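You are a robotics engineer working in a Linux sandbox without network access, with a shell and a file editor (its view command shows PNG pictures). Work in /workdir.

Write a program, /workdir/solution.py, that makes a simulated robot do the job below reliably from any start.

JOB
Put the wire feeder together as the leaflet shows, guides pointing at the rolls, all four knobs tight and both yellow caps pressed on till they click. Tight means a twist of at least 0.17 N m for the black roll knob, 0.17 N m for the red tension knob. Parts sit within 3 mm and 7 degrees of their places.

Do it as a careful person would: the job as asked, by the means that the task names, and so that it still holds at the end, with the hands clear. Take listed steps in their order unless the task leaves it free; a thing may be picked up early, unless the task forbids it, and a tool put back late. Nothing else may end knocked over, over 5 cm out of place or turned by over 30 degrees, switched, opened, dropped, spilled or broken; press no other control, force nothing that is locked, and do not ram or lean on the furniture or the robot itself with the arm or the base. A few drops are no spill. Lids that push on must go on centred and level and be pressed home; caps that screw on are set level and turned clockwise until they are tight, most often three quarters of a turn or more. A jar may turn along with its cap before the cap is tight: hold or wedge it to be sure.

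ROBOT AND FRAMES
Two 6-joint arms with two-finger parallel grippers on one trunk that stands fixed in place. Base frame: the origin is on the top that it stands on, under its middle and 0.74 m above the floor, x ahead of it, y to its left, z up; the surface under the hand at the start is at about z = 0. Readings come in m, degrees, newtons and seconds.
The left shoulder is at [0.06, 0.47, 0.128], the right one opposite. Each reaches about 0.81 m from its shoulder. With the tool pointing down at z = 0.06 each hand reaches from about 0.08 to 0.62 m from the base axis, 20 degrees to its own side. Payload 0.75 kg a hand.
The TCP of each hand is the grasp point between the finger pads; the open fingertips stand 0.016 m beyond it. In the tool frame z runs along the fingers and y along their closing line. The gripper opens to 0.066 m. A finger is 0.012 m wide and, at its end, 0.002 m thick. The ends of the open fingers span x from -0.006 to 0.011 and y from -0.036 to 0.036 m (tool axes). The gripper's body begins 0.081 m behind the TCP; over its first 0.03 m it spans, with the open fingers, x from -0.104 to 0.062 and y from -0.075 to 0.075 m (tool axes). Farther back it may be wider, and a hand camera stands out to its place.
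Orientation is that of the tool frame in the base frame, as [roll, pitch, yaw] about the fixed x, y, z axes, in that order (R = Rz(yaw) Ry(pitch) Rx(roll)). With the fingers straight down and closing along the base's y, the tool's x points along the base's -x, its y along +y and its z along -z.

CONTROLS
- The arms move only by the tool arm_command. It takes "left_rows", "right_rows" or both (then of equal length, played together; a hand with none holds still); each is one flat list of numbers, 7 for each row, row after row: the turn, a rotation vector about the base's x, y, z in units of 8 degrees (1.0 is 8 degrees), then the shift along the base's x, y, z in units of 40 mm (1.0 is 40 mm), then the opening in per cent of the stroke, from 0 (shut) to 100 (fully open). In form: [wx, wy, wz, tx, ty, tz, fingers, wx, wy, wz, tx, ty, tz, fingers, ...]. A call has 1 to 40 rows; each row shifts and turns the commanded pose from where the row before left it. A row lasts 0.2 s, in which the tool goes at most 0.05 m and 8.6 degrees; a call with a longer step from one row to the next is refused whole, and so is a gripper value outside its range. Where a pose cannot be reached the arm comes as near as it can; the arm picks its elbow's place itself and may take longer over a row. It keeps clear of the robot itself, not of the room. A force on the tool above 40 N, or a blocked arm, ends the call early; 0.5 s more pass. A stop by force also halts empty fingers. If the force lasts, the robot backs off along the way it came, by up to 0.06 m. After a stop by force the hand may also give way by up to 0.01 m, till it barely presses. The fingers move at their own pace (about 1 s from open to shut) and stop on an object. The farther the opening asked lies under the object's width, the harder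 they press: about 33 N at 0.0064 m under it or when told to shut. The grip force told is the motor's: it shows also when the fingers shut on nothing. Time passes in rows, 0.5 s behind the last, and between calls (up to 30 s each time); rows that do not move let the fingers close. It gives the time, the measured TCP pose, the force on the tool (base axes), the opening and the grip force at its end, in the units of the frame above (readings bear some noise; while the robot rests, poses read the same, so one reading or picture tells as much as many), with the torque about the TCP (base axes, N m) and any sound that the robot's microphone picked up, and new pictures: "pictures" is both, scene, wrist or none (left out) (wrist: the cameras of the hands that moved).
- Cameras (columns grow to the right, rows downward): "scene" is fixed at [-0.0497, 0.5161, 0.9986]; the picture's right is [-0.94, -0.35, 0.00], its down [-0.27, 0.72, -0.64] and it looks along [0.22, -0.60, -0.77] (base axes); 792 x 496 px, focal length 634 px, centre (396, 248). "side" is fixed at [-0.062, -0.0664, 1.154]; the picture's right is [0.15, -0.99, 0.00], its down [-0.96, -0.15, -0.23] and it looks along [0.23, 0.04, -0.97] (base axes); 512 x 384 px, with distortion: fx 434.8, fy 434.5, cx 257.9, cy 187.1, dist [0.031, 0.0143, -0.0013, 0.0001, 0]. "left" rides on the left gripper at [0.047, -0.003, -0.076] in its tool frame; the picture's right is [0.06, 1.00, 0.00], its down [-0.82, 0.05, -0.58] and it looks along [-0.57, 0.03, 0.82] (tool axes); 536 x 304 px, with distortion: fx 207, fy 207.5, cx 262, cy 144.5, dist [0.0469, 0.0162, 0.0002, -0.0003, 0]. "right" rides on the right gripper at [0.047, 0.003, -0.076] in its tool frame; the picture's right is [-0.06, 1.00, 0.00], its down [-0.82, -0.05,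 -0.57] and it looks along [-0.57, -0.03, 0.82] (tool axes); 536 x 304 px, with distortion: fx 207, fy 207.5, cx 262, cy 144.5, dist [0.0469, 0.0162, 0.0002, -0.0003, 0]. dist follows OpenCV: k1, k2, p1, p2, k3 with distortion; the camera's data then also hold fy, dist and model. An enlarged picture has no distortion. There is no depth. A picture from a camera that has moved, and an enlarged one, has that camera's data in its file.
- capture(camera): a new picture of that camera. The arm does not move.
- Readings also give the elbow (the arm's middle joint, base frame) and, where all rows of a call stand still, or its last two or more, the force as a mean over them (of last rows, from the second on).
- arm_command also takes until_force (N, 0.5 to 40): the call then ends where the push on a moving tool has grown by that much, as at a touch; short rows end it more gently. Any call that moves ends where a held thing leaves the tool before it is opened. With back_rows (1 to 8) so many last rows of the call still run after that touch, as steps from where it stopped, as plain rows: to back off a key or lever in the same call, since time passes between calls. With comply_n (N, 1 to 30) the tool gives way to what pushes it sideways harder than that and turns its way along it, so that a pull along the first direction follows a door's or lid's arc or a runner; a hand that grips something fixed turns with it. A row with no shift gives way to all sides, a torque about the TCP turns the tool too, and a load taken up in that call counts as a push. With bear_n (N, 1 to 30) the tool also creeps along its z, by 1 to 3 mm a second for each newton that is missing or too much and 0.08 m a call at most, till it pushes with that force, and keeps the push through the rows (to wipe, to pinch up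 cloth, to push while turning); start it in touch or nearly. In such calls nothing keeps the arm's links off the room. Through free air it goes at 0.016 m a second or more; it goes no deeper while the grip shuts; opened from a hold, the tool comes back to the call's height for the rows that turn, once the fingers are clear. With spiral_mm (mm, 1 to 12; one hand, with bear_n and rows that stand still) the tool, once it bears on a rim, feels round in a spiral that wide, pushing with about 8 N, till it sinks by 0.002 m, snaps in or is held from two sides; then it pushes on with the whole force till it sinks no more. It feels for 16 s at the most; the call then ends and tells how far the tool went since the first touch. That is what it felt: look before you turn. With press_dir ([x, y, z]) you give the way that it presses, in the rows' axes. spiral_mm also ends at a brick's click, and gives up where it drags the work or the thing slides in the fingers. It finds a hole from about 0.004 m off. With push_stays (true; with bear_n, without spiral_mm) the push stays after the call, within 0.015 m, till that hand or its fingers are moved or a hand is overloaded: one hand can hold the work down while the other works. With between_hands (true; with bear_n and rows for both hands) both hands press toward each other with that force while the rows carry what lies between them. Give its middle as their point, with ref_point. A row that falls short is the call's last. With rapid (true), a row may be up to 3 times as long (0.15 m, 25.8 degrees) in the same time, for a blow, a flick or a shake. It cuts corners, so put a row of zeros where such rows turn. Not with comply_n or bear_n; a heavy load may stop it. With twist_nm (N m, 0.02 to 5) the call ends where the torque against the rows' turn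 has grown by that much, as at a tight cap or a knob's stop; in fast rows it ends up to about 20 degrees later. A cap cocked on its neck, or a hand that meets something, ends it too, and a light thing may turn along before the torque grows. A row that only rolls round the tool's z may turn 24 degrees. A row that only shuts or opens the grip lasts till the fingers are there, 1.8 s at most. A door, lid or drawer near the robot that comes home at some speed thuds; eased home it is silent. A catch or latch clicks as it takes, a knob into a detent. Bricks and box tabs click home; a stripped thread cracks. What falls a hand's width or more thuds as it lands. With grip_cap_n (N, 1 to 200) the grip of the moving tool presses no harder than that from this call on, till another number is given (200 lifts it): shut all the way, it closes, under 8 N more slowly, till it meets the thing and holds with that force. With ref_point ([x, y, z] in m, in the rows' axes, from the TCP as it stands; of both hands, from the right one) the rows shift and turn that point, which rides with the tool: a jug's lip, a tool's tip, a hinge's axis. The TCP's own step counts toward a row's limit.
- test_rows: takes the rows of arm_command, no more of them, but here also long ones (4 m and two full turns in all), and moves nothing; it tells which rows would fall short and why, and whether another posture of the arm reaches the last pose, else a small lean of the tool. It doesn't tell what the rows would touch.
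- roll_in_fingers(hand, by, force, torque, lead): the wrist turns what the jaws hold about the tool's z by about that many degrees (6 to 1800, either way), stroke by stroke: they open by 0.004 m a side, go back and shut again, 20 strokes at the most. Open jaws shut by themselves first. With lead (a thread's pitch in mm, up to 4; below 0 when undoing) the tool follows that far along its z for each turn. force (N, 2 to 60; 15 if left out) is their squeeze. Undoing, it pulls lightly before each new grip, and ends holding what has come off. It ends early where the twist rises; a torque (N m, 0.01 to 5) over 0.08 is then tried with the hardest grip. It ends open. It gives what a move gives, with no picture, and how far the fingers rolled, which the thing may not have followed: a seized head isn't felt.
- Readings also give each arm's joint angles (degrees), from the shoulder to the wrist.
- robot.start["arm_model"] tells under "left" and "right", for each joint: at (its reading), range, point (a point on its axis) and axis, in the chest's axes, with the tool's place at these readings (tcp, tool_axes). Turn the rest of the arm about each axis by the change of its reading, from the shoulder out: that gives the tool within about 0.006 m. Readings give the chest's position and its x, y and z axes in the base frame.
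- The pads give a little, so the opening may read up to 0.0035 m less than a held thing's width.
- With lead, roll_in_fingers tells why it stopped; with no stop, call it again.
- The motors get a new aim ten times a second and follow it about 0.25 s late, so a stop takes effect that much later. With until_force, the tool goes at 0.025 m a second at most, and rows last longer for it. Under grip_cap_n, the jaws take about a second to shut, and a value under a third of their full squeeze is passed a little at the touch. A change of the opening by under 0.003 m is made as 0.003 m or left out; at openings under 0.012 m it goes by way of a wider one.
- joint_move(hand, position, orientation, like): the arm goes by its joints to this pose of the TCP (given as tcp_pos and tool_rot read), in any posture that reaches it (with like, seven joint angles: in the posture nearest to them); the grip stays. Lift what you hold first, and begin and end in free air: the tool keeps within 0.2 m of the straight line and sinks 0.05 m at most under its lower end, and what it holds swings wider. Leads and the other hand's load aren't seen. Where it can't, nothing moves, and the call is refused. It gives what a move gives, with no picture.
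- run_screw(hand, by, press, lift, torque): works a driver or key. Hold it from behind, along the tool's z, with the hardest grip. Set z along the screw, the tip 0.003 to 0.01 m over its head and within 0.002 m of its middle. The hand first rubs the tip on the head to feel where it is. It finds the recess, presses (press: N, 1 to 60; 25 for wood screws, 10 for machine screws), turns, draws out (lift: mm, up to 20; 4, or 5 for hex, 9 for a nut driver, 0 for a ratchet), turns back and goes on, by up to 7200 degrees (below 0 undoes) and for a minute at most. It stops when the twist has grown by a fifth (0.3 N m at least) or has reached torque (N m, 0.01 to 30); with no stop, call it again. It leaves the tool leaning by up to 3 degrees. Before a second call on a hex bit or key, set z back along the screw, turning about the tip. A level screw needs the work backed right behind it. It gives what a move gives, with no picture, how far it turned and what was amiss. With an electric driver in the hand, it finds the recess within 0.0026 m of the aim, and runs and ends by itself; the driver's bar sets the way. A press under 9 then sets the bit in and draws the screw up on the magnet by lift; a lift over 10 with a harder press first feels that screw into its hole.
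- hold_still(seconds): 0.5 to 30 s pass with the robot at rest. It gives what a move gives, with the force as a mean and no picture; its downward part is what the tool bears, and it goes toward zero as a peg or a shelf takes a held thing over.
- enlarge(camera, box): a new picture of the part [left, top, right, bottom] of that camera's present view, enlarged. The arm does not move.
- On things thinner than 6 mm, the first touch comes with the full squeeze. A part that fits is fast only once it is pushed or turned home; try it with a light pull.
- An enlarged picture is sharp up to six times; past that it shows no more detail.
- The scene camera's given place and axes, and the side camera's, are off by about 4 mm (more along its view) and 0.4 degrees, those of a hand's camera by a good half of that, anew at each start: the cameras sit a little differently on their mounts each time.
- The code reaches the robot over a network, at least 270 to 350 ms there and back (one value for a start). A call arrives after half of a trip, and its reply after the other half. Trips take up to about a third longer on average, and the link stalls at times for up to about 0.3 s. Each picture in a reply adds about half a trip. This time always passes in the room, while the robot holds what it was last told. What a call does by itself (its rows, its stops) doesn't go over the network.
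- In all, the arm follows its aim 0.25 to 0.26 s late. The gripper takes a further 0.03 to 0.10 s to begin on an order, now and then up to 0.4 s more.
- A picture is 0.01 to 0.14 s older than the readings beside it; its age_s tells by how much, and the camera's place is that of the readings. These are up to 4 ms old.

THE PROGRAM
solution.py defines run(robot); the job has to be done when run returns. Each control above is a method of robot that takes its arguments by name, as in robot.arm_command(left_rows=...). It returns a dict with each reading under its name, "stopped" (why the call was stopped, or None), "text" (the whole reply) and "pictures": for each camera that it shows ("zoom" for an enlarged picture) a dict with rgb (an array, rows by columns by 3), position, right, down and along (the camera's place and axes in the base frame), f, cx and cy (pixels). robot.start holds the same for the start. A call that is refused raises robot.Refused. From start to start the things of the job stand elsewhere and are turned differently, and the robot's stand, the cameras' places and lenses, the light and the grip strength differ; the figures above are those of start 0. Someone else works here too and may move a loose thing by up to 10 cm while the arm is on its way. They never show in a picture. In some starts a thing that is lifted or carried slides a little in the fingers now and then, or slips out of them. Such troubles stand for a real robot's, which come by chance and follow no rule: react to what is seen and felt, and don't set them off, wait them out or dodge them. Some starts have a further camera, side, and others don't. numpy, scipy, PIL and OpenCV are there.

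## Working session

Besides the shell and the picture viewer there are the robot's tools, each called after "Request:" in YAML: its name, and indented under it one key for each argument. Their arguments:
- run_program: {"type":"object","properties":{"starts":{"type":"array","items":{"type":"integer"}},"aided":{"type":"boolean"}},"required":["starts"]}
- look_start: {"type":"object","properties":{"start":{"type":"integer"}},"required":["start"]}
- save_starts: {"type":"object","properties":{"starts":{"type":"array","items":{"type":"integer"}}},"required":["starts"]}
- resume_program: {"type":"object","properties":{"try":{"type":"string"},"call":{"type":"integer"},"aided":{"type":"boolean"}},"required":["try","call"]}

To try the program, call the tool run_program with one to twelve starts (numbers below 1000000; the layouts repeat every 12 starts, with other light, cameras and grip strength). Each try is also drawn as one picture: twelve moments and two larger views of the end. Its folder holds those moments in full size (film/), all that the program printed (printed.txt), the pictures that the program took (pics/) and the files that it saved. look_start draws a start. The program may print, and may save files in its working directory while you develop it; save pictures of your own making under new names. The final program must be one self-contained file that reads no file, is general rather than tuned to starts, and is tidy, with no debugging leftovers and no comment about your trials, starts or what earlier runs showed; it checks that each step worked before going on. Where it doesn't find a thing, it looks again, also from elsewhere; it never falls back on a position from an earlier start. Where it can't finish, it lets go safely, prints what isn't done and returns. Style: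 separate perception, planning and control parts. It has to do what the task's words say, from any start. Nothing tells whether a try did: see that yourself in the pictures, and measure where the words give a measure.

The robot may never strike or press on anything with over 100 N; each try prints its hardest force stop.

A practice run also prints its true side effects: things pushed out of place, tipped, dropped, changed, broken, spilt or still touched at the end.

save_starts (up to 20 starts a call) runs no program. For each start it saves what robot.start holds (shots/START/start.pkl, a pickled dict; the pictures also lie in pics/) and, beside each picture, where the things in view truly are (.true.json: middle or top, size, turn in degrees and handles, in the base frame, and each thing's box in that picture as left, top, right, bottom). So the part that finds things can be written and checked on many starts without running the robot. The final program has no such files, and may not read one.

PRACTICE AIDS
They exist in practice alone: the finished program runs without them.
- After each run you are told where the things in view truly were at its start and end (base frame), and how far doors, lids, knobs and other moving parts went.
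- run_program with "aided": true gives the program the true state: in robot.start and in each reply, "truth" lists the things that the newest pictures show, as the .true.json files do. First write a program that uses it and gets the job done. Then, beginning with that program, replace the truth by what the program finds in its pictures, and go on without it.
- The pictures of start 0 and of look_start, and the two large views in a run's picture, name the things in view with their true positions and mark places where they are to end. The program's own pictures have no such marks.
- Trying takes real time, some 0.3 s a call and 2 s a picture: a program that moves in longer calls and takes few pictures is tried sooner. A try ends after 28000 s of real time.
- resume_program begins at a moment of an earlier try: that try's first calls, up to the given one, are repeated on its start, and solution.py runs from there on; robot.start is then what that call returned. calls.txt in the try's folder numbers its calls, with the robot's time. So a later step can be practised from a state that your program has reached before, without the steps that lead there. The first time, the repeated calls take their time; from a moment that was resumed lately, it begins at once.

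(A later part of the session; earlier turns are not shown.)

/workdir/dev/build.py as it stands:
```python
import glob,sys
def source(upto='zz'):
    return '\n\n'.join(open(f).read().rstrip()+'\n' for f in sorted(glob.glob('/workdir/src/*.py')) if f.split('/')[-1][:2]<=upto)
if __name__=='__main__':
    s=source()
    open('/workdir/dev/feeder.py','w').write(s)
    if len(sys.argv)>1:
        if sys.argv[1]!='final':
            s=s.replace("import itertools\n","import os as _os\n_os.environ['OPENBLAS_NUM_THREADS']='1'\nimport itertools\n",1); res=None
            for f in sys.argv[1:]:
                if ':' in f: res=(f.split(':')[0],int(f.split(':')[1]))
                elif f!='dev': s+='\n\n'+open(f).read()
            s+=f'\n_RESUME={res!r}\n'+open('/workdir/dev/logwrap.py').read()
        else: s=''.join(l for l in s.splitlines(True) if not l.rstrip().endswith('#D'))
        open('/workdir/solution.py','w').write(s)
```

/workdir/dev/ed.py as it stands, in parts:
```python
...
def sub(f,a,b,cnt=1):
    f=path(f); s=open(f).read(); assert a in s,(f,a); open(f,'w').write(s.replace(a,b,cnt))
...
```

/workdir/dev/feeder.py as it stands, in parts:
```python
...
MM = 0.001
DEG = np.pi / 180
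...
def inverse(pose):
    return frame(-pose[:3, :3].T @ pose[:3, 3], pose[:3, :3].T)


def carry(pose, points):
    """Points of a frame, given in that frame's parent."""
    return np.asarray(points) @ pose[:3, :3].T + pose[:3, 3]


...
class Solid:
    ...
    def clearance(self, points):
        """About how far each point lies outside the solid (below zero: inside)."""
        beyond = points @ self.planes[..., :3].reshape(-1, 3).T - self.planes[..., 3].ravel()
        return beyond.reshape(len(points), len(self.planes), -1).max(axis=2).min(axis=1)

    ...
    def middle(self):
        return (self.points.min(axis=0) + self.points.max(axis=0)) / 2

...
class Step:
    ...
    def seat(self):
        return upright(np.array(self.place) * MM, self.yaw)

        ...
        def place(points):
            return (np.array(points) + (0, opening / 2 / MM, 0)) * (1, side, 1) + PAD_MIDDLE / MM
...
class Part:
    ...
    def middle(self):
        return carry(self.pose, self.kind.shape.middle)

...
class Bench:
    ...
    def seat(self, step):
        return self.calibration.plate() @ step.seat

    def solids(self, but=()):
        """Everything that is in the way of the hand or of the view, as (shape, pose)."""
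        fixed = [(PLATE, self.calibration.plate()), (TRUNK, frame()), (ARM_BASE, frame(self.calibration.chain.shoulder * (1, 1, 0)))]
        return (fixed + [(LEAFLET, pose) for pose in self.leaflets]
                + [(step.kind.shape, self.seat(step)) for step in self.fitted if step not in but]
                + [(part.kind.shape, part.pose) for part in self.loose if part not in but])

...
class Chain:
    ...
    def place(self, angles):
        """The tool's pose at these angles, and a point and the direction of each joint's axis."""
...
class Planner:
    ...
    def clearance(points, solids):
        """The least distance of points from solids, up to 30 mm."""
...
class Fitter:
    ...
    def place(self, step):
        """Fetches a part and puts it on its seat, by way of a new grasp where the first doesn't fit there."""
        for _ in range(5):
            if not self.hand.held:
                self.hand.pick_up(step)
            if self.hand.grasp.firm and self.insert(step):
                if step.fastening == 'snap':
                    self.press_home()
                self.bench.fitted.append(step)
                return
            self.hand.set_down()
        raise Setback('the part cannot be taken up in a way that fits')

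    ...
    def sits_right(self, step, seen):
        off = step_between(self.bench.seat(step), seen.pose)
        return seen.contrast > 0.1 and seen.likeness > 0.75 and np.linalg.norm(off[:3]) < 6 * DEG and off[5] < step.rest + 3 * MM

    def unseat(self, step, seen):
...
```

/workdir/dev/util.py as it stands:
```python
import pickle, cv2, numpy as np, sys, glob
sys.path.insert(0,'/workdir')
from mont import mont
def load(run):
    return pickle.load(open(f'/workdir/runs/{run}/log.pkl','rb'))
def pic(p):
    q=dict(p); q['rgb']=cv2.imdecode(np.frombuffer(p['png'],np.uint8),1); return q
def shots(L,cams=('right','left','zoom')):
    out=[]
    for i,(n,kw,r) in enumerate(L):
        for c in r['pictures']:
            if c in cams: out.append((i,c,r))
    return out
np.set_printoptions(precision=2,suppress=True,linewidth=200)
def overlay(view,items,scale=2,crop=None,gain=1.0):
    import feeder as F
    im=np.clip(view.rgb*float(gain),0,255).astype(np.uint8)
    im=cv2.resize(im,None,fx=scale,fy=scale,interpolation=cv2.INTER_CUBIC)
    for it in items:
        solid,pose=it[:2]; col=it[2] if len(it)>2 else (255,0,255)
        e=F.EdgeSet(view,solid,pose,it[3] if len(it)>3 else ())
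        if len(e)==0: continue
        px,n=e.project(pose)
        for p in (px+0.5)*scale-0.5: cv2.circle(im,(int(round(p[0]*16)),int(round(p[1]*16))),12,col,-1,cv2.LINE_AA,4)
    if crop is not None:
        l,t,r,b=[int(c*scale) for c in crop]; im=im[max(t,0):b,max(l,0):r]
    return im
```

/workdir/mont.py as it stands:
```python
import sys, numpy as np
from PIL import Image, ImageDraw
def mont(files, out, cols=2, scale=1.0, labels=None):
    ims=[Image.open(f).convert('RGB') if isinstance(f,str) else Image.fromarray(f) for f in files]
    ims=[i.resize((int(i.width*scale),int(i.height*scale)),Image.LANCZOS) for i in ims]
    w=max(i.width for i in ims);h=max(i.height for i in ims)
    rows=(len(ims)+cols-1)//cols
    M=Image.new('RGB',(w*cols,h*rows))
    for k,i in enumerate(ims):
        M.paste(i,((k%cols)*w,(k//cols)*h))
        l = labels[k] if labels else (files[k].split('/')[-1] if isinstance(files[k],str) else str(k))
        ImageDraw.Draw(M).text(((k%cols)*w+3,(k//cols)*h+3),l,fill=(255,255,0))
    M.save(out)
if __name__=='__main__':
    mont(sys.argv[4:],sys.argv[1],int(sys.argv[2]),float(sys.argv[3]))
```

```bash
cd /workdir/dev; python3 - <<'EOF'
from ed import *
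sub('45','''    def solids(self, but=()):''','''    def note_fitted(self, step):
        """Takes a step's part to be on its seat, and drops what seemed to be a loose part in its place."""
        self.fitted.append(step)
        to_seat = inverse(self.seat(step))
        self.loose = [part for part in self.loose if step.kind.shape.clearance(carry(to_seat, part.middle[None]))[0] > 3 * MM]

    def solids(self, but=()):''')
sub('70','self.bench.fitted.append(step)','self.bench.note_fitted(step)',2)
sub('70','''        return seen.contrast > 0.1 and seen.likeness > 0.75 and np.linalg.norm(off[:3]) < 6 * DEG and off[5] < step.rest + 3 * MM
''','''        shows = seen.contrast > 0.1 and seen.likeness > 0.75 and seen.support > (0.3 if step.fastening else 0.42)
        return shows and np.linalg.norm(off[:3]) < 6 * DEG and off[5] < step.rest + 3 * MM
''')
EOF
python3 build.py; cd ..; grep -h -E '^ +(not )?tight' runs/034_*/out.txt | cut -c1-140; sed -n 1,93p src/40_calibration.py
```

```text
   not tight [0.11, 0.21, 0.25, 0.22, 0.15, 0.23, 0.2, 0.29, 0.26, 0.19, 0.21, 0.13, 0.1, 0.2, 0.23, 0.26, 0.21, 0.19, 0.25, 0.22]
   not tight [0.1, 0.07, 0.15, 0.22, 0.27, 0.2, 0.22, 0.24, 0.25, 0.26, 0.18, 0.15, 0.12, 0.15, 0.22, 0.2, 0.17, 0.14, 0.21, 0.28]
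   tight 9 [0.16, 0.1, 0.13, 0.1, 0.19, 0.35, 0.4]
   tight 8 [0.03, -0.04, 0.13, 0.36, 0.41]
   tight 8 [0.16, 0.22, 0.33]
   tight 7 [0.02, 0.12, 0.32, 0.31]
   tight 7 [0.19, 0.18, 0.27, 0.32, 0.34]
   tight 7 [0.25, 0.33, 0.39]
   tight 7 [0.25, 0.22, 0.2, 0.29, 0.26, 0.31, 0.46]
   tight 7 [0.29, 0.4]
   not tight [0.1, 0.11, 0.1, 0.09]
   tight 8 [0.32, 0.34]
   tight 7 [0.3, 0.33]
   tight 7 [0.05, 0.23, 0.38, 0.45]
   tight 7 [0.3, 0.32, 0.42]
   tight 7 [0.12, 0.03, 0.15, 0.2, 0.27, 0.32, 0.34]
   tight 7 [0.1, 0.25, 0.4]
   tight 8 [0.24, 0.31, 0.31, 0.24, 0.23, 0.13, 0.25, 0.34, 0.36]
   tight 8 [0.19, 0.3, 0.39]
   tight 7 [0.18, 0.2, 0.31, 0.37]
   tight 7 [0.27, 0.35, 0.38]
   tight 7 [0.08, 0.1, 0.14, 0.19, 0.26, 0.34, 0.44]
   tight 7 [0.37, 0.31]
   tight 7 [0.16, 0.14, 0.08, 0.27, 0.41]
   tight 7 [0.27, 0.31, 0.32]
   tight 7 [0.37, 0.46]
   tight 7 [0.23, 0.22, 0.28, 0.36]
   tight 7 [0.12, 0.14, 0.13, -0.03, 0.22, 0.24, 0.32, 0.33]
   tight 7 [0.12, 0.15, 0.24, 0.3, 0.33]
   tight 7 [0.15, 0.2, 0.28, 0.35]
   tight 7 [0.35, 0.39]
   tight 7 [0.22, 0.32, 0.37]
   tight 7 [0.1, 0.17, 0.27, 0.33, 0.36]
   tight 7 [0.08, 0.2, 0.35, 0.43]
   tight 7 [0.38, 0.31]
   not tight [0.21, 0.17, 0.12, 0.07, 0.02]
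   tight 9 [0.25, 0.19, 0.13, 0.1, 0.08, 0.13, 0.3, 0.34]
   tight 7 [0.34, 0.42]
   not tight [0.26, 0.22, 0.16, 0.12, 0.07, 0.07]
   tight 8 [0.34, 0.23]
   tight 7 [0.14, 0.24, 0.32]
   tight 8 [0.05, 0.03, 0.25, 0.26, 0.35]
   tight 7 [0.2, 0.15, 0.2, 0.22, 0.23, 0.22, 0.28, 0.21, 0.21, 0.26, 0.3]
   tight 8 [0.22, 0.27, 0.31]
   tight 7 [0.04, 0.26, 0.33]
   tight 7 [0.31, 0.38]
   tight 7 [0.28, 0.35]
   tight 8 [0.14, 0.12, 0.22, 0.24, 0.35, 0.38]
   tight 7 [0.29, 0.34]
   tight 7 [0.1, 0.17, 0.32, 0.35]
   tight 7 [0.11, 0.2, 0.18, 0.31, 0.36]
   tight 8 [0.11, 0.13, 0.14, 0.24, 0.3, 0.28, 0.35]
   tight 7 [0.36, 0.46]
# =============================================================================
# Perception: where the hand truly is
# =============================================================================

class Calibration:
    """Learns from pictures of the plate and the fingers how an arm differs from its readings.

    A Kalman filter over the joints' offsets, their sag, the camera's mount, the plate's place
    and a small rest error of the tool that holds only near the posture where it was seen.
    """

    OFFSETS, SAG, MOUNT, PLATE, REST = slice(0, 6), slice(6, 8), slice(8, 14), slice(14, 20), slice(20, 26)
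    SPREAD = np.r_[np.array([2.5, 0.7, 0.7, 2.5, 2.5, 2.5]) * DEG, [0.15 * DEG] * 2,
                   [0.3 * DEG] * 3, [3 * MM] * 3,
                   [0.02 * DEG] * 2, 1.5 * DEG, [10 * MM] * 2, 0.3 * MM,
                   [0.12 * DEG] * 3, [0.4 * MM] * 3]
    NO_FIT = 60

    def __init__(self, chain, mount):
        self.chain, self.stated_mount = chain, mount
        self.begin(frame(-Z))

    def begin(self, plate):
        """Starts to learn afresh, from a rough pose of the plate."""
        self.first_plate = plate
        self.state = np.zeros(len(self.SPREAD))
        self.covariance = np.diag(self.SPREAD ** 2)
        self.last_angles = self.chain.rest

    def _nearness(self, angles):
        return np.exp(-np.linalg.norm((angles - self.last_angles) * (2, 2, 2, 2, 2, 1)))

    def tool(self, angles, state=None):
        """The tool's true pose at these readings of the joints."""
        state = self.state if state is None else state
        pose, points, _ = self.chain.place(angles)
        true = angles + state[self.OFFSETS]
        true[1:3] += state[self.SAG] * np.linalg.norm(pose[:2, 3] - points[1:3, :2], axis=1) / 0.3
        return nudged(self.chain.pose(true), self._nearness(angles) * state[self.REST])

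    def mount(self, state=None):
        return nudged(self.stated_mount, (self.state if state is None else state)[self.MOUNT])

    def plate(self, state=None):
        return nudged(self.first_plate, (self.state if state is None else state)[self.PLATE])

    def angles_for(self, pose, guess):
        """The readings at which the tool truly has this pose, or None where there are none near the guess."""
        angles, miss = self.chain.solve(pose, guess)
        for _ in range(3):
            if miss > 0.02:
                return None
            angles, miss = self.chain.solve(pose @ inverse(self.tool(angles)) @ self.chain.pose(angles), angles)
        return angles if miss < 1e-4 else None

    def _observe(self, view, solid, seen_at, screens, least_support):
        """Fits a solid whose pose in the camera's frame is seen_at(state), and learns from the fit.

        Gives the misfit (chi squared) between the fit and what was expected, NO_FIT where nothing was learnt.
        """
        expected = seen_at(self.state)
        slopes = np.column_stack([step_between(expected, seen_at(self.state + 1e-5 * change))
                                  for change in np.eye(len(self.state))]) / 1e-5
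        noise = scatter(0.03, 0.1)
        doubt = slopes @ self.covariance @ slopes.T + noise
        guesses = 40 if doubt[:3, :3].trace() > (1.5 * DEG) ** 2 or doubt[5, 5] > (1.5 * MM) ** 2 else 1
        fit = locate(view, solid, expected, 2 * doubt, screens, guesses)
        if fit.support < least_support or fit.count < 40:
            print('   no fit', round(fit.support, 2), fit.count)  #D
            return self.NO_FIT
        information = 0.3 * fit.information
        weight = np.linalg.solve(np.eye(6) + information @ doubt, information)
        miss = step_between(expected, fit.pose)
        print('   fit', round(fit.support, 2), fit.count, 'chi2', round(miss @ weight @ miss, 1), miss[:3] / DEG, miss[3:] / MM)  #D
        if miss @ weight @ miss >= self.NO_FIT:
            return self.NO_FIT
        gain = self.covariance @ slopes.T @ weight
        self.state = self.state + gain @ miss
        self.covariance = self.covariance - gain @ slopes @ self.covariance
        return miss @ weight @ miss

    def see_fingers(self, view, opening):
        self._observe(view, finger_shapes(opening), lambda state: inverse(self.mount(state)), (), 0.73)

    def see_plate(self, view, angles, screens, least_support):
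        keep = np.ones(len(self.state))
        keep[self.REST] = self._nearness(angles)
        self.state, self.last_angles = self.state * keep, angles
        self.covariance = self.covariance * np.outer(keep, keep) + np.diag((1 - keep ** 2) * self.SPREAD ** 2)

        def seen_at(state):
            return inverse(self.tool(angles, state) @ self.mount(state)) @ self.plate(state)
        return self._observe(view, PLATE, seen_at, screens, least_support)
```

```bash
cd /workdir; grep -l -i crack runs/*/out.txt runs/*/printed.txt 2>/dev/null | head; grep -h -i -o -E '>> [^|]*' runs/*/out.txt | sort | uniq -c | sort -rn | head; cd dev; python3 - <<'EOF'
from util import *
L=load('034_start162')
for i in range(505,560):
    n,kw,r=L[i]
    if 'ref_point' in kw or 'grip_cap_n' in kw: print(i,len(kw['right_rows'])//7,{k:np.round(v,4) for k,v in kw.items() if k!='right_rows'},r['right_joint angles'][6],r['right_ft_force'],r['right_ft_torque'],r['right_grip_width'],r['right_grip_force'],r['right_tcp_pos'][2],bool(r['stopped']))
print([t for t in L[-3][2].get('truth',[])][:3])
for i in range(len(L)-1,0,-1):
    if L[i][2].get('truth'): print([t for t in L[i][2]['truth'] if 'knob' in t['name']]); break
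EOF
```

```text
    706 >> None 
    189 >> snap 
      8 >> pop 
      1 >> thud 
511 2 {'grip_cap_n': np.int64(15)} -162.7 [-2.9, -3.8, -0.5] [0.06, -0.08, -0.02] 0.024 14.5 0.089 False
512 15 {'ref_point': array([ 0.,  0., -0.]), 'twist_nm': np.float64(0.15)} 161.8 [-3.1, -4.8, 2.4] [0.07, 0.07, -0.02] 0.024 14.4 0.0881 False
517 2 {'grip_cap_n': np.int64(15)} -162.5 [1.1, 1.3, 3.1] [0.02, -0.01, 0.03] 0.0243 14.6 0.0867 False
518 15 {'ref_point': array([ 0.,  0., -0.]), 'twist_nm': np.float64(0.15)} 161.7 [0.6, 0.2, 5.9] [0.19, -0.01, 0.0] 0.024 14.9 0.0855 False
525 2 {'grip_cap_n': np.int64(15)} -162.3 [-2.1, -3.2, 0.0] [0.1, -0.08, -0.04] 0.0243 13.8 0.0872 False
526 15 {'ref_point': array([ 0.,  0., -0.]), 'twist_nm': np.float64(0.15)} 161.7 [-0.6, -2.4, 2.8] [0.12, 0.09, 0.01] 0.0243 14.2 0.0859 False
533 2 {'grip_cap_n': np.int64(15)} -162.4 [-1.2, -4.0, 0.1] [0.15, -0.05, -0.02] 0.024 12.8 0.0865 False
534 15 {'ref_point': array([ 0.,  0., -0.]), 'twist_nm': np.float64(0.15)} 162.3 [-1.8, -2.6, 0.1] [0.11, 0.17, 0.02] 0.024 13.5 0.0856 False
541 2 {'grip_cap_n': np.int64(15)} -162.6 [-3.0, -3.9, 0.1] [0.04, -0.15, 0.0] 0.0237 13.1 0.0843 False
542 15 {'ref_point': array([ 0.,  0., -0.]), 'twist_nm': np.float64(0.15)} 159.4 [-0.8, -1.6, 1.1] [0.1, -0.09, -0.15] 0.024 14.0 0.0832 True
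549 2 {'grip_cap_n': np.int64(200)} -58.8 [2.0, 1.1, -4.0] [0.04, -0.05, 0.03] 0.024 21.4 0.0813 False
550 1 {'ref_point': array([ 0., -0., -0.])} -56.3 [2.3, 2.2, -1.6] [-0.04, 0.13, 0.26] 0.024 22.1 0.0815 False
551 1 {'ref_point': array([ 0., -0., -0.])} -52.0 [2.3, 0.7, -1.6] [0.1, 0.01, 0.22] 0.024 22.1 0.0816 False
552 1 {'ref_point': array([ 0., -0., -0.])} -48.2 [1.3, 1.2, -2.0] [0.07, 0.07, 0.16] 0.024 22.1 0.0818 False
553 1 {'ref_point': array([ 0., -0., -0.])} -43.8 [1.9, 1.4, -0.7] [0.05, 0.03, 0.12] 0.0237 21.4 0.082 False
554 1 {'ref_point': array([ 0., -0., -0.])} -39.7 [1.3, -0.2, -0.1] [0.14, -0.05, 0.07] 0.0234 22.4 0.0823 False
555 1 {'ref_point': array([ 0., -0., -0.])} -35.8 [2.1, 0.6, -2.7] [0.07, -0.02, 0.07] 0.0231 22.0 0.0824 False
[{'name': 'blue wire guide', 'centre': [0.27, -0.08, 0.042], 'size': [0.048, 0.014, 0.03], 'yaw': -89.0, 'tilt': 0, 'foot_top_z': [0.027, 0.057]}, {'name': 'white wire guide', 'centre': [0.27, -0.17, 0.042], 'size': [0.056, 0.014, 0.03], 'yaw': -90.0, 'tilt': 0, 'foot_top_z': [0.027, 0.057]}, {'name': 'brass wire guide', 'centre': [0.27, -0.261, 0.042], 'size': [0.051, 0.014, 0.03], 'yaw': 90.0, 'tilt': 0, 'foot_top_z': [0.027, 0.057]}]
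[{'name': 'black roll knob', 'centre': [0.25, -0.125, 0.064], 'size': [0.025, 0.025, 0.018], 'yaw': 114.0, 'tilt': 0, 'foot_top_z': [0.055, 0.073]}, {'name': 'red tension knob', 'centre': [0.316, -0.099, 0.069], 'size': [0.025, 0.025, 0.032], 'yaw': -73.0, 'tilt': 0, 'foot_top_z': [0.053, 0.085]}, {'name': 'black roll knob', 'centre': [0.25, -0.215, 0.064], 'size': [0.025, 0.025, 0.018], 'yaw': 3.0, 'tilt': 0, 'foot_top_z': [0.055, 0.073]}, {'name': 'red tension knob', 'centre': [0.316, -0.241, 0.069], 'size': [0.025, 0.025, 0.032], 'yaw': -23.0, 'tilt': 0, 'foot_top_z': [0.053, 0.085]}]
```

```bash
cd /workdir; python3 dev/build.py dev && python3 -c "import solution"
```

```text
(no output)
```

Request:
run_program:
  starts: [159,166,167,168,169,170,171,172,173,174,175,176]
  aided: true

```text
start 159: the program ran to its end; ended at 1152 s after 574 calls; force stops 0; side effects: none; picture: runs/035_start159/film.png
truly, at the start (base frame, m): blue wire guide middle [0.15, -0.065, 0.015], turned 15.0 degrees; white wire guide middle [0.251, 0.048, 0.015], turned -100.0 degrees; brass wire guide middle [0.369, 0.003, 0.015], turned -121.0 degrees; drive roll middle [0.102, 0.084, 0.007], turned 4.0 degrees; pressure arm middle [0.245, -0.41, 0.012], turned -176.0 degrees; drive roll middle [0.194, 0.096, 0.007], turned 62.0 degrees; pressure arm middle [0.438, -0.095, 0.012], turned 12.0 degrees; black roll knob middle [0.329, 0.067, 0.009], turned -37.0 degrees; red tension knob middle [0.089, -0.243, 0.016], turned 154.0 degrees; yellow pivot cap middle [0.483, -0.301, 0.008], turned -74.0 degrees; black roll knob middle [0.447, 0.082, 0.009], turned 11.0 degrees; red tension knob middle [0.432, -0.286, 0.016], turned 38.0 degrees; yellow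 pivot cap middle [0.34, -0.334, 0.008], turned 131.0 degrees; brass retaining cap middle [0.31, 0.49, 0.016], turned -90.0 degrees; copper nozzle middle [0.22, 0.49, 0.023], turned -90.0 degrees; leaflet middle [0.559, 0.34, 0.133], turned -90.0 degrees
truly, at the end (base frame, m): blue wire guide middle [0.27, -0.08, 0.042], turned -89.0 degrees; white wire guide middle [0.27, -0.17, 0.042], turned -90.0 degrees; brass wire guide middle [0.27, -0.262, 0.042], turned 90.0 degrees; drive roll middle [0.25, -0.125, 0.048], turned -90.0 degrees; pressure arm middle [0.299, -0.125, 0.047], turned -90.0 degrees; drive roll middle [0.25, -0.215, 0.048], turned 0.0 degrees; pressure arm middle [0.3, -0.215, 0.047], turned -90.0 degrees; black roll knob middle [0.25, -0.125, 0.064], turned -68.0 degrees; red tension knob middle [0.316, -0.099, 0.069], turned 81.0 degrees; yellow pivot cap middle [0.316, -0.151, 0.061], turned -58.0 degrees; black roll knob middle [0.25, -0.215, 0.064], turned -81.0 degrees; red tension knob middle [0.316, -0.241, 0.069], turned -7.0 degrees; yellow pivot cap middle [0.316, -0.189, 0.061], turned 162.0 degrees; brass retaining cap middle [0.31, 0.49, 0.016], turned -90.0 degrees; copper nozzle middle [0.22, 0.49, 0.023], turned -90.0 degrees; new electrode middle [0.335, 0.25, 0.022], turned -90.0 degrees
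real time 1184 cpu 70 calls 575

start 166: the program ran to its end; ended at 1187 s after 586 calls; force stops 0; side effects: none; picture: runs/035_start166/film.png
truly, at the start (base frame, m): blue wire guide middle [0.306, 0.015, 0.015], turned -107.0 degrees; white wire guide middle [0.241, 0.036, 0.015], turned -85.0 degrees; brass wire guide middle [0.444, -0.04, 0.015], turned -50.0 degrees; drive roll middle [0.1, -0.017, 0.007], turned 23.0 degrees; pressure arm middle [0.178, -0.267, 0.012], turned 94.0 degrees; drive roll middle [0.11, 0.055, 0.007], turned 72.0 degrees; pressure arm middle [0.535, -0.404, 0.012], turned 133.0 degrees; black roll knob middle [0.386, -0.042, 0.009], turned -148.0 degrees; red tension knob middle [0.199, -0.427, 0.016], turned -81.0 degrees; yellow pivot cap middle [0.359, -0.35, 0.008], turned -85.0 degrees; black roll knob middle [0.473, 0.028, 0.009], turned -63.0 degrees; red tension knob middle [0.35, -0.418, 0.016], turned 137.0 degrees; yellow pivot cap middle [0.421, -0.391, 0.008], turned 19.0 degrees; brass retaining cap middle [0.31, 0.49, 0.016], turned -90.0 degrees; copper nozzle middle [0.22, 0.49, 0.023], turned -90.0 degrees; leaflet middle [0.559, 0.34, 0.133], turned -90.0 degrees
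truly, at the end (base frame, m): blue wire guide middle [0.27, -0.08, 0.042], turned -90.0 degrees; white wire guide middle [0.27, -0.17, 0.042], turned -90.0 degrees; brass wire guide middle [0.27, -0.262, 0.042], turned 90.0 degrees; drive roll middle [0.25, -0.215, 0.048], turned -180.0 degrees; pressure arm middle [0.3, -0.124, 0.047], turned -90.0 degrees; drive roll middle [0.25, -0.125, 0.048], turned 89.0 degrees; pressure arm middle [0.299, -0.215, 0.047], turned -90.0 degrees; black roll knob middle [0.25, -0.125, 0.064], turned 172.0 degrees; red tension knob middle [0.316, -0.241, 0.069], turned -79.0 degrees; yellow pivot cap middle [0.316, -0.189, 0.061], turned -70.0 degrees; black roll knob middle [0.25, -0.215, 0.064], turned -145.0 degrees; red tension knob middle [0.316, -0.099, 0.069], turned 169.0 degrees; yellow pivot cap middle [0.316, -0.151, 0.061], turned 50.0 degrees; brass retaining cap middle [0.31, 0.49, 0.016], turned -90.0 degrees; copper nozzle middle [0.22, 0.49, 0.023], turned -90.0 degrees; new electrode middle [0.335, 0.25, 0.022], turned -90.0 degrees
real time 1232 cpu 72 calls 587

start 167: the program ran to its end; ended at 1142 s after 580 calls; force stops 0; side effects: none; picture: runs/035_start167/film.png
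truly, at the start (base frame, m): blue wire guide middle [0.127, 0.114, 0.015], turned 32.0 degrees; white wire guide middle [0.324, -0.017, 0.015], turned -129.0 degrees; brass wire guide middle [0.291, 0.051, 0.015], turned -115.0 degrees; drive roll middle [0.135, -0.014, 0.007], turned -123.0 degrees; pressure arm middle [0.159, -0.126, 0.012], turned -163.0 degrees; drive roll middle [0.24, 0.123, 0.007], turned -112.0 degrees; pressure arm middle [0.11, -0.345, 0.012], turned -71.0 degrees; black roll knob middle [0.424, -0.144, 0.009], turned 161.0 degrees; red tension knob middle [0.15, -0.237, 0.016], turned -164.0 degrees; yellow pivot cap middle [0.381, -0.339, 0.008], turned 122.0 degrees; black roll knob middle [0.311, 0.112, 0.009], turned -95.0 degrees; red tension knob middle [0.214, -0.42, 0.016], turned 122.0 degrees; yellow pivot cap middle [0.301, -0.439, 0.008], turned -50.0 degrees; brass retaining cap middle [0.31, 0.49, 0.016], turned -90.0 degrees; leaflet middle [0.559, 0.34, 0.133], turned -90.0 degrees; copper nozzle middle [0.22, 0.49, 0.023], turned -90.0 degrees
truly, at the end (base frame, m): blue wire guide middle [0.27, -0.08, 0.042], turned -90.0 degrees; white wire guide middle [0.27, -0.17, 0.042], turned -90.0 degrees; brass wire guide middle [0.27, -0.262, 0.042], turned 90.0 degrees; drive roll middle [0.25, -0.125, 0.048], turned 180.0 degrees; pressure arm middle [0.299, -0.215, 0.047], turned -90.0 degrees; drive roll middle [0.25, -0.215, 0.048], turned -89.0 degrees; pressure arm middle [0.299, -0.125, 0.047], turned -90.0 degrees; black roll knob middle [0.25, -0.125, 0.064], turned 149.0 degrees; red tension knob middle [0.316, -0.099, 0.069], turned 113.0 degrees; yellow pivot cap middle [0.316, -0.189, 0.061], turned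 167.0 degrees; black roll knob middle [0.25, -0.215, 0.064], turned -143.0 degrees; red tension knob middle [0.316, -0.241, 0.069], turned 124.0 degrees; yellow pivot cap middle [0.316, -0.151, 0.061], turned -5.0 degrees; brass retaining cap middle [0.31, 0.49, 0.016], turned -90.0 degrees; copper nozzle middle [0.22, 0.49, 0.023], turned -90.0 degrees; new electrode middle [0.335, 0.25, 0.022], turned -90.0 degrees
real time 1234 cpu 67 calls 581

start 168: the program ran to its end; ended at 1197 s after 593 calls; force stops 0; side effects: none; picture: runs/035_start168/film.png
truly, at the start (base frame, m): blue wire guide middle [0.105, -0.026, 0.015], turned 4.0 degrees; white wire guide middle [0.278, -0.018, 0.015], turned -138.0 degrees; brass wire guide middle [0.373, -0.097, 0.015], turned -128.0 degrees; drive roll middle [0.108, 0.111, 0.007], turned -129.0 degrees; pressure arm middle [0.25, -0.394, 0.012], turned -123.0 degrees; drive roll middle [0.276, 0.113, 0.007], turned 174.0 degrees; pressure arm middle [0.111, -0.181, 0.012], turned -45.0 degrees; black roll knob middle [0.4, -0.007, 0.009], turned -164.0 degrees; red tension knob middle [0.169, -0.375, 0.016], turned -176.0 degrees; yellow pivot cap middle [0.257, -0.491, 0.008], turned -100.0 degrees; black roll knob middle [0.296, 0.062, 0.009], turned -92.0 degrees; red tension knob middle [0.34, -0.372, 0.016], turned -142.0 degrees; yellow pivot cap middle [0.396, -0.406, 0.008], turned -100.0 degrees; leaflet middle [0.559, 0.34, 0.133], turned -90.0 degrees; copper nozzle middle [0.22, 0.49, 0.023], turned -90.0 degrees; new electrode middle [0.335, 0.25, 0.022], turned -90.0 degrees
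truly, at the end (base frame, m): blue wire guide middle [0.27, -0.08, 0.042], turned -90.0 degrees; white wire guide middle [0.27, -0.17, 0.042], turned -90.0 degrees; brass wire guide middle [0.27, -0.261, 0.042], turned 90.0 degrees; drive roll middle [0.25, -0.125, 0.048], turned 0.0 degrees; pressure arm middle [0.299, -0.215, 0.047], turned -90.0 degrees; drive roll middle [0.25, -0.215, 0.048], turned -91.0 degrees; pressure arm middle [0.3, -0.125, 0.047], turned -90.0 degrees; black roll knob middle [0.25, -0.215, 0.064], turned -177.0 degrees; red tension knob middle [0.316, -0.241, 0.069], turned 140.0 degrees; yellow pivot cap middle [0.316, -0.151, 0.061], turned -40.0 degrees; black roll knob middle [0.25, -0.125, 0.064], turned -136.0 degrees; red tension knob middle [0.316, -0.099, 0.069], turned -167.0 degrees; yellow pivot cap middle [0.316, -0.189, 0.061], turned -56.0 degrees; copper nozzle middle [0.22, 0.49, 0.023], turned -90.0 degrees; new electrode middle [0.335, 0.25, 0.022], turned -90.0 degrees; leaflet middle [0.559, 0.34, 0.133], turned -90.0 degrees
real time 1270 cpu 74 calls 594

start 169: the program ran to its end; ended at 1224 s after 609 calls; force stops 0; side effects: none; picture: runs/035_start169/film.png
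truly, at the start (base frame, m): blue wire guide middle [0.08, -0.061, 0.015], turned 1.0 degrees; white wire guide middle [0.309, 0.022, 0.015], turned -101.0 degrees; brass wire guide middle [0.347, 0.017, 0.015], turned -88.0 degrees; drive roll middle [0.157, -0.014, 0.007], turned -99.0 degrees; pressure arm middle [0.132, -0.308, 0.012], turned -6.0 degrees; drive roll middle [0.239, 0.11, 0.007], turned 79.0 degrees; pressure arm middle [0.438, -0.312, 0.012], turned 144.0 degrees; black roll knob middle [0.388, -0.065, 0.009], turned 113.0 degrees; red tension knob middle [0.034, -0.335, 0.016], turned -101.0 degrees; yellow pivot cap middle [0.323, -0.344, 0.008], turned 55.0 degrees; black roll knob middle [0.461, -0.014, 0.009], turned 34.0 degrees; red tension knob middle [0.198, -0.469, 0.016], turned -54.0 degrees; yellow pivot cap middle [0.314, -0.46, 0.008], turned 92.0 degrees; brass retaining cap middle [0.31, 0.49, 0.016], turned -90.0 degrees; leaflet middle [0.559, 0.34, 0.133], turned -90.0 degrees; copper nozzle middle [0.22, 0.49, 0.023], turned -90.0 degrees
truly, at the end (base frame, m): blue wire guide middle [0.27, -0.08, 0.042], turned -90.0 degrees; white wire guide middle [0.27, -0.17, 0.042], turned -90.0 degrees; brass wire guide middle [0.27, -0.262, 0.042], turned 90.0 degrees; drive roll middle [0.25, -0.125, 0.048], turned -179.0 degrees; pressure arm middle [0.299, -0.215, 0.047], turned -90.0 degrees; drive roll middle [0.25, -0.215, 0.048], turned 90.0 degrees; pressure arm middle [0.299, -0.126, 0.047], turned -90.0 degrees; black roll knob middle [0.25, -0.125, 0.064], turned 98.0 degrees; red tension knob middle [0.316, -0.099, 0.069], turned 120.0 degrees; yellow pivot cap middle [0.316, -0.189, 0.061], turned 56.0 degrees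; black roll knob middle [0.25, -0.215, 0.064], turned 11.0 degrees; red tension knob middle [0.316, -0.241, 0.069], turned -22.0 degrees; yellow pivot cap middle [0.316, -0.151, 0.061], turned 138.0 degrees; brass retaining cap middle [0.31, 0.49, 0.016], turned -90.0 degrees; copper nozzle middle [0.22, 0.49, 0.023], turned -90.0 degrees; new electrode middle [0.335, 0.25, 0.022], turned -90.0 degrees
real time 1259 cpu 77 calls 610

start 170: the program ran to its end; ended at 1266 s after 643 calls; force stops 0; side effects: none; picture: runs/035_start170/film.png
truly, at the start (base frame, m): blue wire guide middle [0.284, 0.108, 0.015], turned 100.0 degrees; white wire guide middle [0.202, -0.001, 0.015], turned -63.0 degrees; brass wire guide middle [0.42, -0.095, 0.015], turned 76.0 degrees; drive roll middle [0.202, 0.096, 0.007], turned 178.0 degrees; pressure arm middle [0.135, -0.327, 0.012], turned 43.0 degrees; drive roll middle [0.387, 0.076, 0.007], turned -79.0 degrees; pressure arm middle [0.417, -0.344, 0.012], turned 122.0 degrees; black roll knob middle [0.381, 0.004, 0.009], turned -61.0 degrees; red tension knob middle [0.269, -0.353, 0.016], turned 16.0 degrees; yellow pivot cap middle [0.333, -0.423, 0.008], turned 135.0 degrees; black roll knob middle [0.416, 0.18, 0.009], turned -52.0 degrees; red tension knob middle [0.247, -0.423, 0.016], turned -77.0 degrees; yellow pivot cap middle [0.45, -0.428, 0.008], turned 27.0 degrees; leaflet middle [0.559, 0.34, 0.133], turned -90.0 degrees; new electrode middle [0.335, 0.25, 0.022], turned -90.0 degrees; leaflet middle [0.603, -0.179, 0.133], turned -86.0 degrees
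truly, at the end (base frame, m): blue wire guide middle [0.27, -0.08, 0.042], turned -90.0 degrees; white wire guide middle [0.27, -0.17, 0.042], turned -90.0 degrees; brass wire guide middle [0.27, -0.261, 0.042], turned 89.0 degrees; drive roll middle [0.25, -0.125, 0.048], turned -180.0 degrees; pressure arm middle [0.299, -0.215, 0.047], turned -90.0 degrees; drive roll middle [0.25, -0.215, 0.048], turned 180.0 degrees; pressure arm middle [0.299, -0.125, 0.047], turned -91.0 degrees; black roll knob middle [0.25, -0.125, 0.064], turned -81.0 degrees; red tension knob middle [0.316, -0.099, 0.069], turned -5.0 degrees; yellow pivot cap middle [0.316, -0.189, 0.061], turned -180.0 degrees; black roll knob middle [0.25, -0.215, 0.064], turned -159.0 degrees; red tension knob middle [0.316, -0.241, 0.069], turned -82.0 degrees; yellow pivot cap middle [0.316, -0.151, 0.061], turned 73.0 degrees; new electrode middle [0.335, 0.25, 0.022], turned -90.0 degrees; leaflet middle [0.559, 0.34, 0.133], turned -90.0 degrees; burnt electrode middle [0.335, 0.2, 0.022], turned -90.0 degrees
real time 1300 cpu 77 calls 644

start 171: the program ran to its end; ended at 1109 s after 558 calls; force stops 0; side effects: none; picture: runs/035_start171/film.png
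truly, at the start (base frame, m): blue wire guide middle [0.15, -0.065, 0.015], turned 15.0 degrees; white wire guide middle [0.251, 0.048, 0.015], turned -100.0 degrees; brass wire guide middle [0.369, 0.003, 0.015], turned -121.0 degrees; drive roll middle [0.102, 0.084, 0.007], turned 4.0 degrees; pressure arm middle [0.245, -0.41, 0.012], turned -176.0 degrees; drive roll middle [0.194, 0.096, 0.007], turned 62.0 degrees; pressure arm middle [0.438, -0.095, 0.012], turned 12.0 degrees; black roll knob middle [0.329, 0.067, 0.009], turned -37.0 degrees; red tension knob middle [0.089, -0.243, 0.016], turned 154.0 degrees; yellow pivot cap middle [0.483, -0.301, 0.008], turned -74.0 degrees; black roll knob middle [0.447, 0.082, 0.009], turned 11.0 degrees; red tension knob middle [0.432, -0.286, 0.016], turned 38.0 degrees; yellow pivot cap middle [0.34, -0.334, 0.008], turned 131.0 degrees; brass retaining cap middle [0.31, 0.49, 0.016], turned -90.0 degrees; copper nozzle middle [0.22, 0.49, 0.023], turned -90.0 degrees; leaflet middle [0.559, 0.34, 0.133], turned -90.0 degrees
truly, at the end (base frame, m): blue wire guide middle [0.27, -0.08, 0.042], turned -89.0 degrees; white wire guide middle [0.27, -0.17, 0.042], turned -90.0 degrees; brass wire guide middle [0.27, -0.262, 0.042], turned 90.0 degrees; drive roll middle [0.25, -0.215, 0.048], turned -89.0 degrees; pressure arm middle [0.3, -0.125, 0.047], turned -90.0 degrees; drive roll middle [0.25, -0.125, 0.048], turned 0.0 degrees; pressure arm middle [0.299, -0.215, 0.047], turned -90.0 degrees; black roll knob middle [0.25, -0.125, 0.064], turned -52.0 degrees; red tension knob middle [0.316, -0.099, 0.069], turned 109.0 degrees; yellow pivot cap middle [0.316, -0.151, 0.061], turned -59.0 degrees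; black roll knob middle [0.25, -0.215, 0.064], turned -96.0 degrees; red tension knob middle [0.316, -0.241, 0.069], turned -19.0 degrees; yellow pivot cap middle [0.316, -0.189, 0.061], turned 147.0 degrees; brass retaining cap middle [0.31, 0.49, 0.016], turned -90.0 degrees; copper nozzle middle [0.22, 0.49, 0.023], turned -90.0 degrees; new electrode middle [0.335, 0.25, 0.022], turned -90.0 degrees
real time 1153 cpu 66 calls 559

start 172: the program ran to its end; ended at 1219 s after 620 calls; force stops 0; side effects: none; picture: runs/035_start172/film.png
truly, at the start (base frame, m): blue wire guide middle [0.092, -0.038, 0.015], turned 65.0 degrees; white wire guide middle [0.396, -0.024, 0.015], turned 110.0 degrees; brass wire guide middle [0.457, -0.005, 0.015], turned -6.0 degrees; drive roll middle [0.105, 0.111, 0.007], turned -126.0 degrees; pressure arm middle [0.179, -0.205, 0.012], turned 72.0 degrees; drive roll middle [0.26, 0.113, 0.007], turned -126.0 degrees; pressure arm middle [0.435, -0.273, 0.012], turned -35.0 degrees; black roll knob middle [0.352, 0.09, 0.009], turned 19.0 degrees; red tension knob middle [0.22, -0.337, 0.016], turned -89.0 degrees; yellow pivot cap middle [0.242, -0.438, 0.008], turned -114.0 degrees; black roll knob middle [0.283, 0.045, 0.009], turned -26.0 degrees; red tension knob middle [0.381, -0.455, 0.016], turned 71.0 degrees; yellow pivot cap middle [0.29, -0.411, 0.008], turned 81.0 degrees; brass retaining cap middle [0.31, 0.49, 0.016], turned -90.0 degrees; leaflet middle [0.559, 0.34, 0.133], turned -90.0 degrees; copper nozzle middle [0.22, 0.49, 0.023], turned -90.0 degrees
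truly, at the end (base frame, m): blue wire guide middle [0.27, -0.08, 0.042], turned -90.0 degrees; white wire guide middle [0.27, -0.17, 0.042], turned 90.0 degrees; brass wire guide middle [0.27, -0.262, 0.042], turned 90.0 degrees; drive roll middle [0.25, -0.125, 0.048], turned 179.0 degrees; pressure arm middle [0.299, -0.125, 0.047], turned -90.0 degrees; drive roll middle [0.25, -0.215, 0.048], turned -90.0 degrees; pressure arm middle [0.299, -0.215, 0.047], turned -90.0 degrees; black roll knob middle [0.25, -0.215, 0.064], turned -80.0 degrees; red tension knob middle [0.316, -0.241, 0.069], turned -143.0 degrees; yellow pivot cap middle [0.316, -0.189, 0.061], turned -68.0 degrees; black roll knob middle [0.25, -0.125, 0.064], turned -40.0 degrees; red tension knob middle [0.316, -0.099, 0.069], turned 103.0 degrees; yellow pivot cap middle [0.316, -0.151, 0.061], turned 126.0 degrees; brass retaining cap middle [0.31, 0.49, 0.016], turned -90.0 degrees; copper nozzle middle [0.22, 0.49, 0.023], turned -90.0 degrees; new electrode middle [0.335, 0.25, 0.022], turned -90.0 degrees
real time 1296 cpu 70 calls 621

start 173: the program ran to its end; ended at 1243 s after 594 calls; force stops 0; side effects: none; picture: runs/035_start173/film.png
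truly, at the start (base frame, m): blue wire guide middle [0.186, -0.079, 0.015], turned -115.0 degrees; white wire guide middle [0.128, -0.081, 0.015], turned 116.0 degrees; brass wire guide middle [0.389, -0.079, 0.015], turned -95.0 degrees; drive roll middle [0.14, 0.123, 0.007], turned 25.0 degrees; pressure arm middle [0.22, -0.383, 0.012], turned -163.0 degrees; drive roll middle [0.365, 0.003, 0.007], turned -96.0 degrees; pressure arm middle [0.027, -0.278, 0.012], turned -105.0 degrees; black roll knob middle [0.305, 0.014, 0.009], turned -78.0 degrees; red tension knob middle [0.203, -0.483, 0.016], turned 169.0 degrees; yellow pivot cap middle [0.357, -0.34, 0.008], turned -30.0 degrees; black roll knob middle [0.421, 0.102, 0.009], turned 3.0 degrees; red tension knob middle [0.253, -0.479, 0.016], turned 18.0 degrees; yellow pivot cap middle [0.312, -0.335, 0.008], turned -179.0 degrees; brass retaining cap middle [0.31, 0.49, 0.016], turned -90.0 degrees; leaflet middle [0.559, 0.34, 0.133], turned -90.0 degrees; leaflet middle [0.548, -0.28, 0.133], turned -87.0 degrees
truly, at the end (base frame, m): blue wire guide middle [0.27, -0.08, 0.042], turned -90.0 degrees; white wire guide middle [0.27, -0.17, 0.042], turned 90.0 degrees; brass wire guide middle [0.27, -0.262, 0.042], turned 90.0 degrees; drive roll middle [0.25, -0.125, 0.048], turned 0.0 degrees; pressure arm middle [0.3, -0.216, 0.047], turned -90.0 degrees; drive roll middle [0.25, -0.215, 0.048], turned 180.0 degrees; pressure arm middle [0.3, -0.124, 0.047], turned -91.0 degrees; black roll knob middle [0.25, -0.125, 0.064], turned -118.0 degrees; red tension knob middle [0.316, -0.241, 0.069], turned -160.0 degrees; yellow pivot cap middle [0.316, -0.151, 0.061], turned 15.0 degrees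; black roll knob middle [0.25, -0.215, 0.064], turned -64.0 degrees; red tension knob middle [0.316, -0.099, 0.069], turned -11.0 degrees; yellow pivot cap middle [0.316, -0.189, 0.061], turned -178.0 degrees; brass retaining cap middle [0.31, 0.49, 0.016], turned -90.0 degrees; copper nozzle middle [0.22, 0.49, 0.023], turned -90.0 degrees; new electrode middle [0.335, 0.25, 0.022], turned -90.0 degrees
real time 1291 cpu 104 calls 595

start 174: the program ran to its end; ended at 1387 s after 696 calls; force stops 0; side effects: none; picture: runs/035_start174/film.png
truly, at the start (base frame, m): blue wire guide middle [0.097, 0.046, 0.015], turned -63.0 degrees; white wire guide middle [0.302, -0.039, 0.015], turned -152.0 degrees; brass wire guide middle [0.403, -0.025, 0.015], turned -63.0 degrees; drive roll middle [0.216, 0.126, 0.007], turned -82.0 degrees; pressure arm middle [0.125, -0.235, 0.012], turned 173.0 degrees; drive roll middle [0.281, 0.125, 0.007], turned -60.0 degrees; pressure arm middle [0.023, -0.323, 0.012], turned -37.0 degrees; black roll knob middle [0.326, 0.022, 0.009], turned -124.0 degrees; red tension knob middle [0.369, -0.368, 0.016], turned -34.0 degrees; yellow pivot cap middle [0.253, -0.483, 0.008], turned 53.0 degrees; black roll knob middle [0.394, 0.118, 0.009], turned -75.0 degrees; red tension knob middle [0.268, -0.426, 0.016], turned -30.0 degrees; yellow pivot cap middle [0.295, -0.376, 0.008], turned -135.0 degrees; brass retaining cap middle [0.31, 0.49, 0.016], turned -90.0 degrees; leaflet middle [0.559, 0.34, 0.133], turned -90.0 degrees; copper nozzle middle [0.22, 0.49, 0.023], turned -90.0 degrees
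truly, at the end (base frame, m): blue wire guide middle [0.27, -0.08, 0.042], turned -90.0 degrees; white wire guide middle [0.27, -0.17, 0.042], turned -90.0 degrees; brass wire guide middle [0.27, -0.261, 0.042], turned 90.0 degrees; drive roll middle [0.25, -0.125, 0.048], turned -89.0 degrees; pressure arm middle [0.299, -0.125, 0.047], turned -90.0 degrees; drive roll middle [0.25, -0.215, 0.048], turned -1.0 degrees; pressure arm middle [0.299, -0.216, 0.047], turned -89.0 degrees; black roll knob middle [0.25, -0.125, 0.064], turned -152.0 degrees; red tension knob middle [0.316, -0.099, 0.069], turned -17.0 degrees; yellow pivot cap middle [0.316, -0.189, 0.061], turned 117.0 degrees; black roll knob middle [0.25, -0.215, 0.064], turned -116.0 degrees; red tension knob middle [0.316, -0.241, 0.069], turned -26.0 degrees; yellow pivot cap middle [0.316, -0.151, 0.061], turned -103.0 degrees; brass retaining cap middle [0.31, 0.49, 0.016], turned -90.0 degrees; copper nozzle middle [0.22, 0.49, 0.023], turned -90.0 degrees; new electrode middle [0.335, 0.25, 0.022], turned -90.0 degrees
real time 1411 cpu 91 calls 697

start 175: the program ran to its end; ended at 1124 s after 565 calls; force stops 0; side effects: none; picture: runs/035_start175/film.png
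truly, at the start (base frame, m): blue wire guide middle [0.11, -0.17, 0.015], turned -16.0 degrees; white wire guide middle [0.206, -0.093, 0.015], turned 85.0 degrees; brass wire guide middle [0.281, -0.048, 0.015], turned -14.0 degrees; drive roll middle [0.115, 0.083, 0.007], turned -19.0 degrees; pressure arm middle [0.253, -0.394, 0.012], turned -172.0 degrees; drive roll middle [0.273, 0.008, 0.007], turned 59.0 degrees; pressure arm middle [0.138, -0.251, 0.012], turned -27.0 degrees; black roll knob middle [0.368, -0.037, 0.009], turned -77.0 degrees; red tension knob middle [-0.001, -0.324, 0.016], turned 28.0 degrees; yellow pivot cap middle [0.266, -0.523, 0.008], turned -109.0 degrees; black roll knob middle [0.387, 0.076, 0.009], turned 20.0 degrees; red tension knob middle [0.368, -0.529, 0.016], turned 37.0 degrees; yellow pivot cap middle [0.379, -0.38, 0.008], turned 164.0 degrees; brass retaining cap middle [0.31, 0.44, 0.016], turned -90.0 degrees; leaflet middle [0.559, 0.29, 0.133], turned -90.0 degrees; copper nozzle middle [0.22, 0.44, 0.023], turned -90.0 degrees
truly, at the end (base frame, m): blue wire guide middle [0.27, -0.13, 0.042], turned -90.0 degrees; white wire guide middle [0.27, -0.22, 0.042], turned 90.0 degrees; brass wire guide middle [0.27, -0.311, 0.042], turned 90.0 degrees; drive roll middle [0.25, -0.265, 0.048], turned 1.0 degrees; pressure arm middle [0.3, -0.265, 0.047], turned -90.0 degrees; drive roll middle [0.25, -0.175, 0.048], turned -1.0 degrees; pressure arm middle [0.3, -0.175, 0.047], turned -90.0 degrees; black roll knob middle [0.25, -0.175, 0.064], turned -106.0 degrees; red tension knob middle [0.316, -0.291, 0.069], turned -74.0 degrees; yellow pivot cap middle [0.316, -0.201, 0.061], turned -48.0 degrees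; black roll knob middle [0.25, -0.265, 0.064], turned 112.0 degrees; red tension knob middle [0.316, -0.149, 0.069], turned 82.0 degrees; yellow pivot cap middle [0.316, -0.239, 0.061], turned -150.0 degrees; brass retaining cap middle [0.31, 0.44, 0.016], turned -90.0 degrees; copper nozzle middle [0.22, 0.44, 0.023], turned -90.0 degrees; leaflet middle [0.559, 0.29, 0.133], turned -90.0 degrees
real time 1207 cpu 73 calls 566

start 176: the program ran to its end; ended at 1341 s after 694 calls; force stops 0; side effects: none; picture: runs/035_start176/film.png
truly, at the start (base frame, m): blue wire guide middle [0.191, -0.056, 0.015], turned 88.0 degrees; white wire guide middle [0.252, -0.014, 0.015], turned 139.0 degrees; brass wire guide middle [0.316, 0.071, 0.015], turned 80.0 degrees; drive roll middle [0.204, 0.073, 0.007], turned -92.0 degrees; pressure arm middle [0.171, -0.146, 0.012], turned 77.0 degrees; drive roll middle [0.374, 0.094, 0.007], turned 25.0 degrees; pressure arm middle [0.207, -0.371, 0.012], turned -102.0 degrees; black roll knob middle [0.378, -0.093, 0.009], turned -113.0 degrees; red tension knob middle [0.279, -0.379, 0.016], turned -138.0 degrees; yellow pivot cap middle [0.274, -0.481, 0.008], turned 123.0 degrees; black roll knob middle [0.475, 0.087, 0.009], turned 18.0 degrees; red tension knob middle [0.362, -0.336, 0.016], turned 109.0 degrees; yellow pivot cap middle [0.34, -0.467, 0.008], turned 100.0 degrees; leaflet middle [0.559, 0.34, 0.133], turned -90.0 degrees; brass retaining cap middle [0.31, 0.49, 0.016], turned -90.0 degrees; copper nozzle middle [0.22, 0.49, 0.023], turned -90.0 degrees
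truly, at the end (base frame, m): blue wire guide middle [0.27, -0.08, 0.042], turned -90.0 degrees; white wire guide middle [0.27, -0.17, 0.042], turned 90.0 degrees; brass wire guide middle [0.27, -0.261, 0.042], turned 90.0 degrees; drive roll middle [0.25, -0.125, 0.048], turned -90.0 degrees; pressure arm middle [0.299, -0.124, 0.047], turned -91.0 degrees; drive roll middle [0.25, -0.215, 0.048], turned -2.0 degrees; pressure arm middle [0.299, -0.215, 0.047], turned -91.0 degrees; black roll knob middle [0.25, -0.125, 0.064], turned -114.0 degrees; red tension knob middle [0.316, -0.099, 0.069], turned 163.0 degrees; yellow pivot cap middle [0.316, -0.189, 0.061], turned 167.0 degrees; black roll knob middle [0.25, -0.215, 0.064], turned -50.0 degrees; red tension knob middle [0.316, -0.241, 0.069], turned 84.0 degrees; yellow pivot cap middle [0.316, -0.151, 0.061], turned 147.0 degrees; brass retaining cap middle [0.31, 0.49, 0.016], turned -90.0 degrees; copper nozzle middle [0.22, 0.49, 0.023], turned -90.0 degrees; new electrode middle [0.335, 0.25, 0.022], turned -90.0 degrees
real time 1420 cpu 112 calls 695
```

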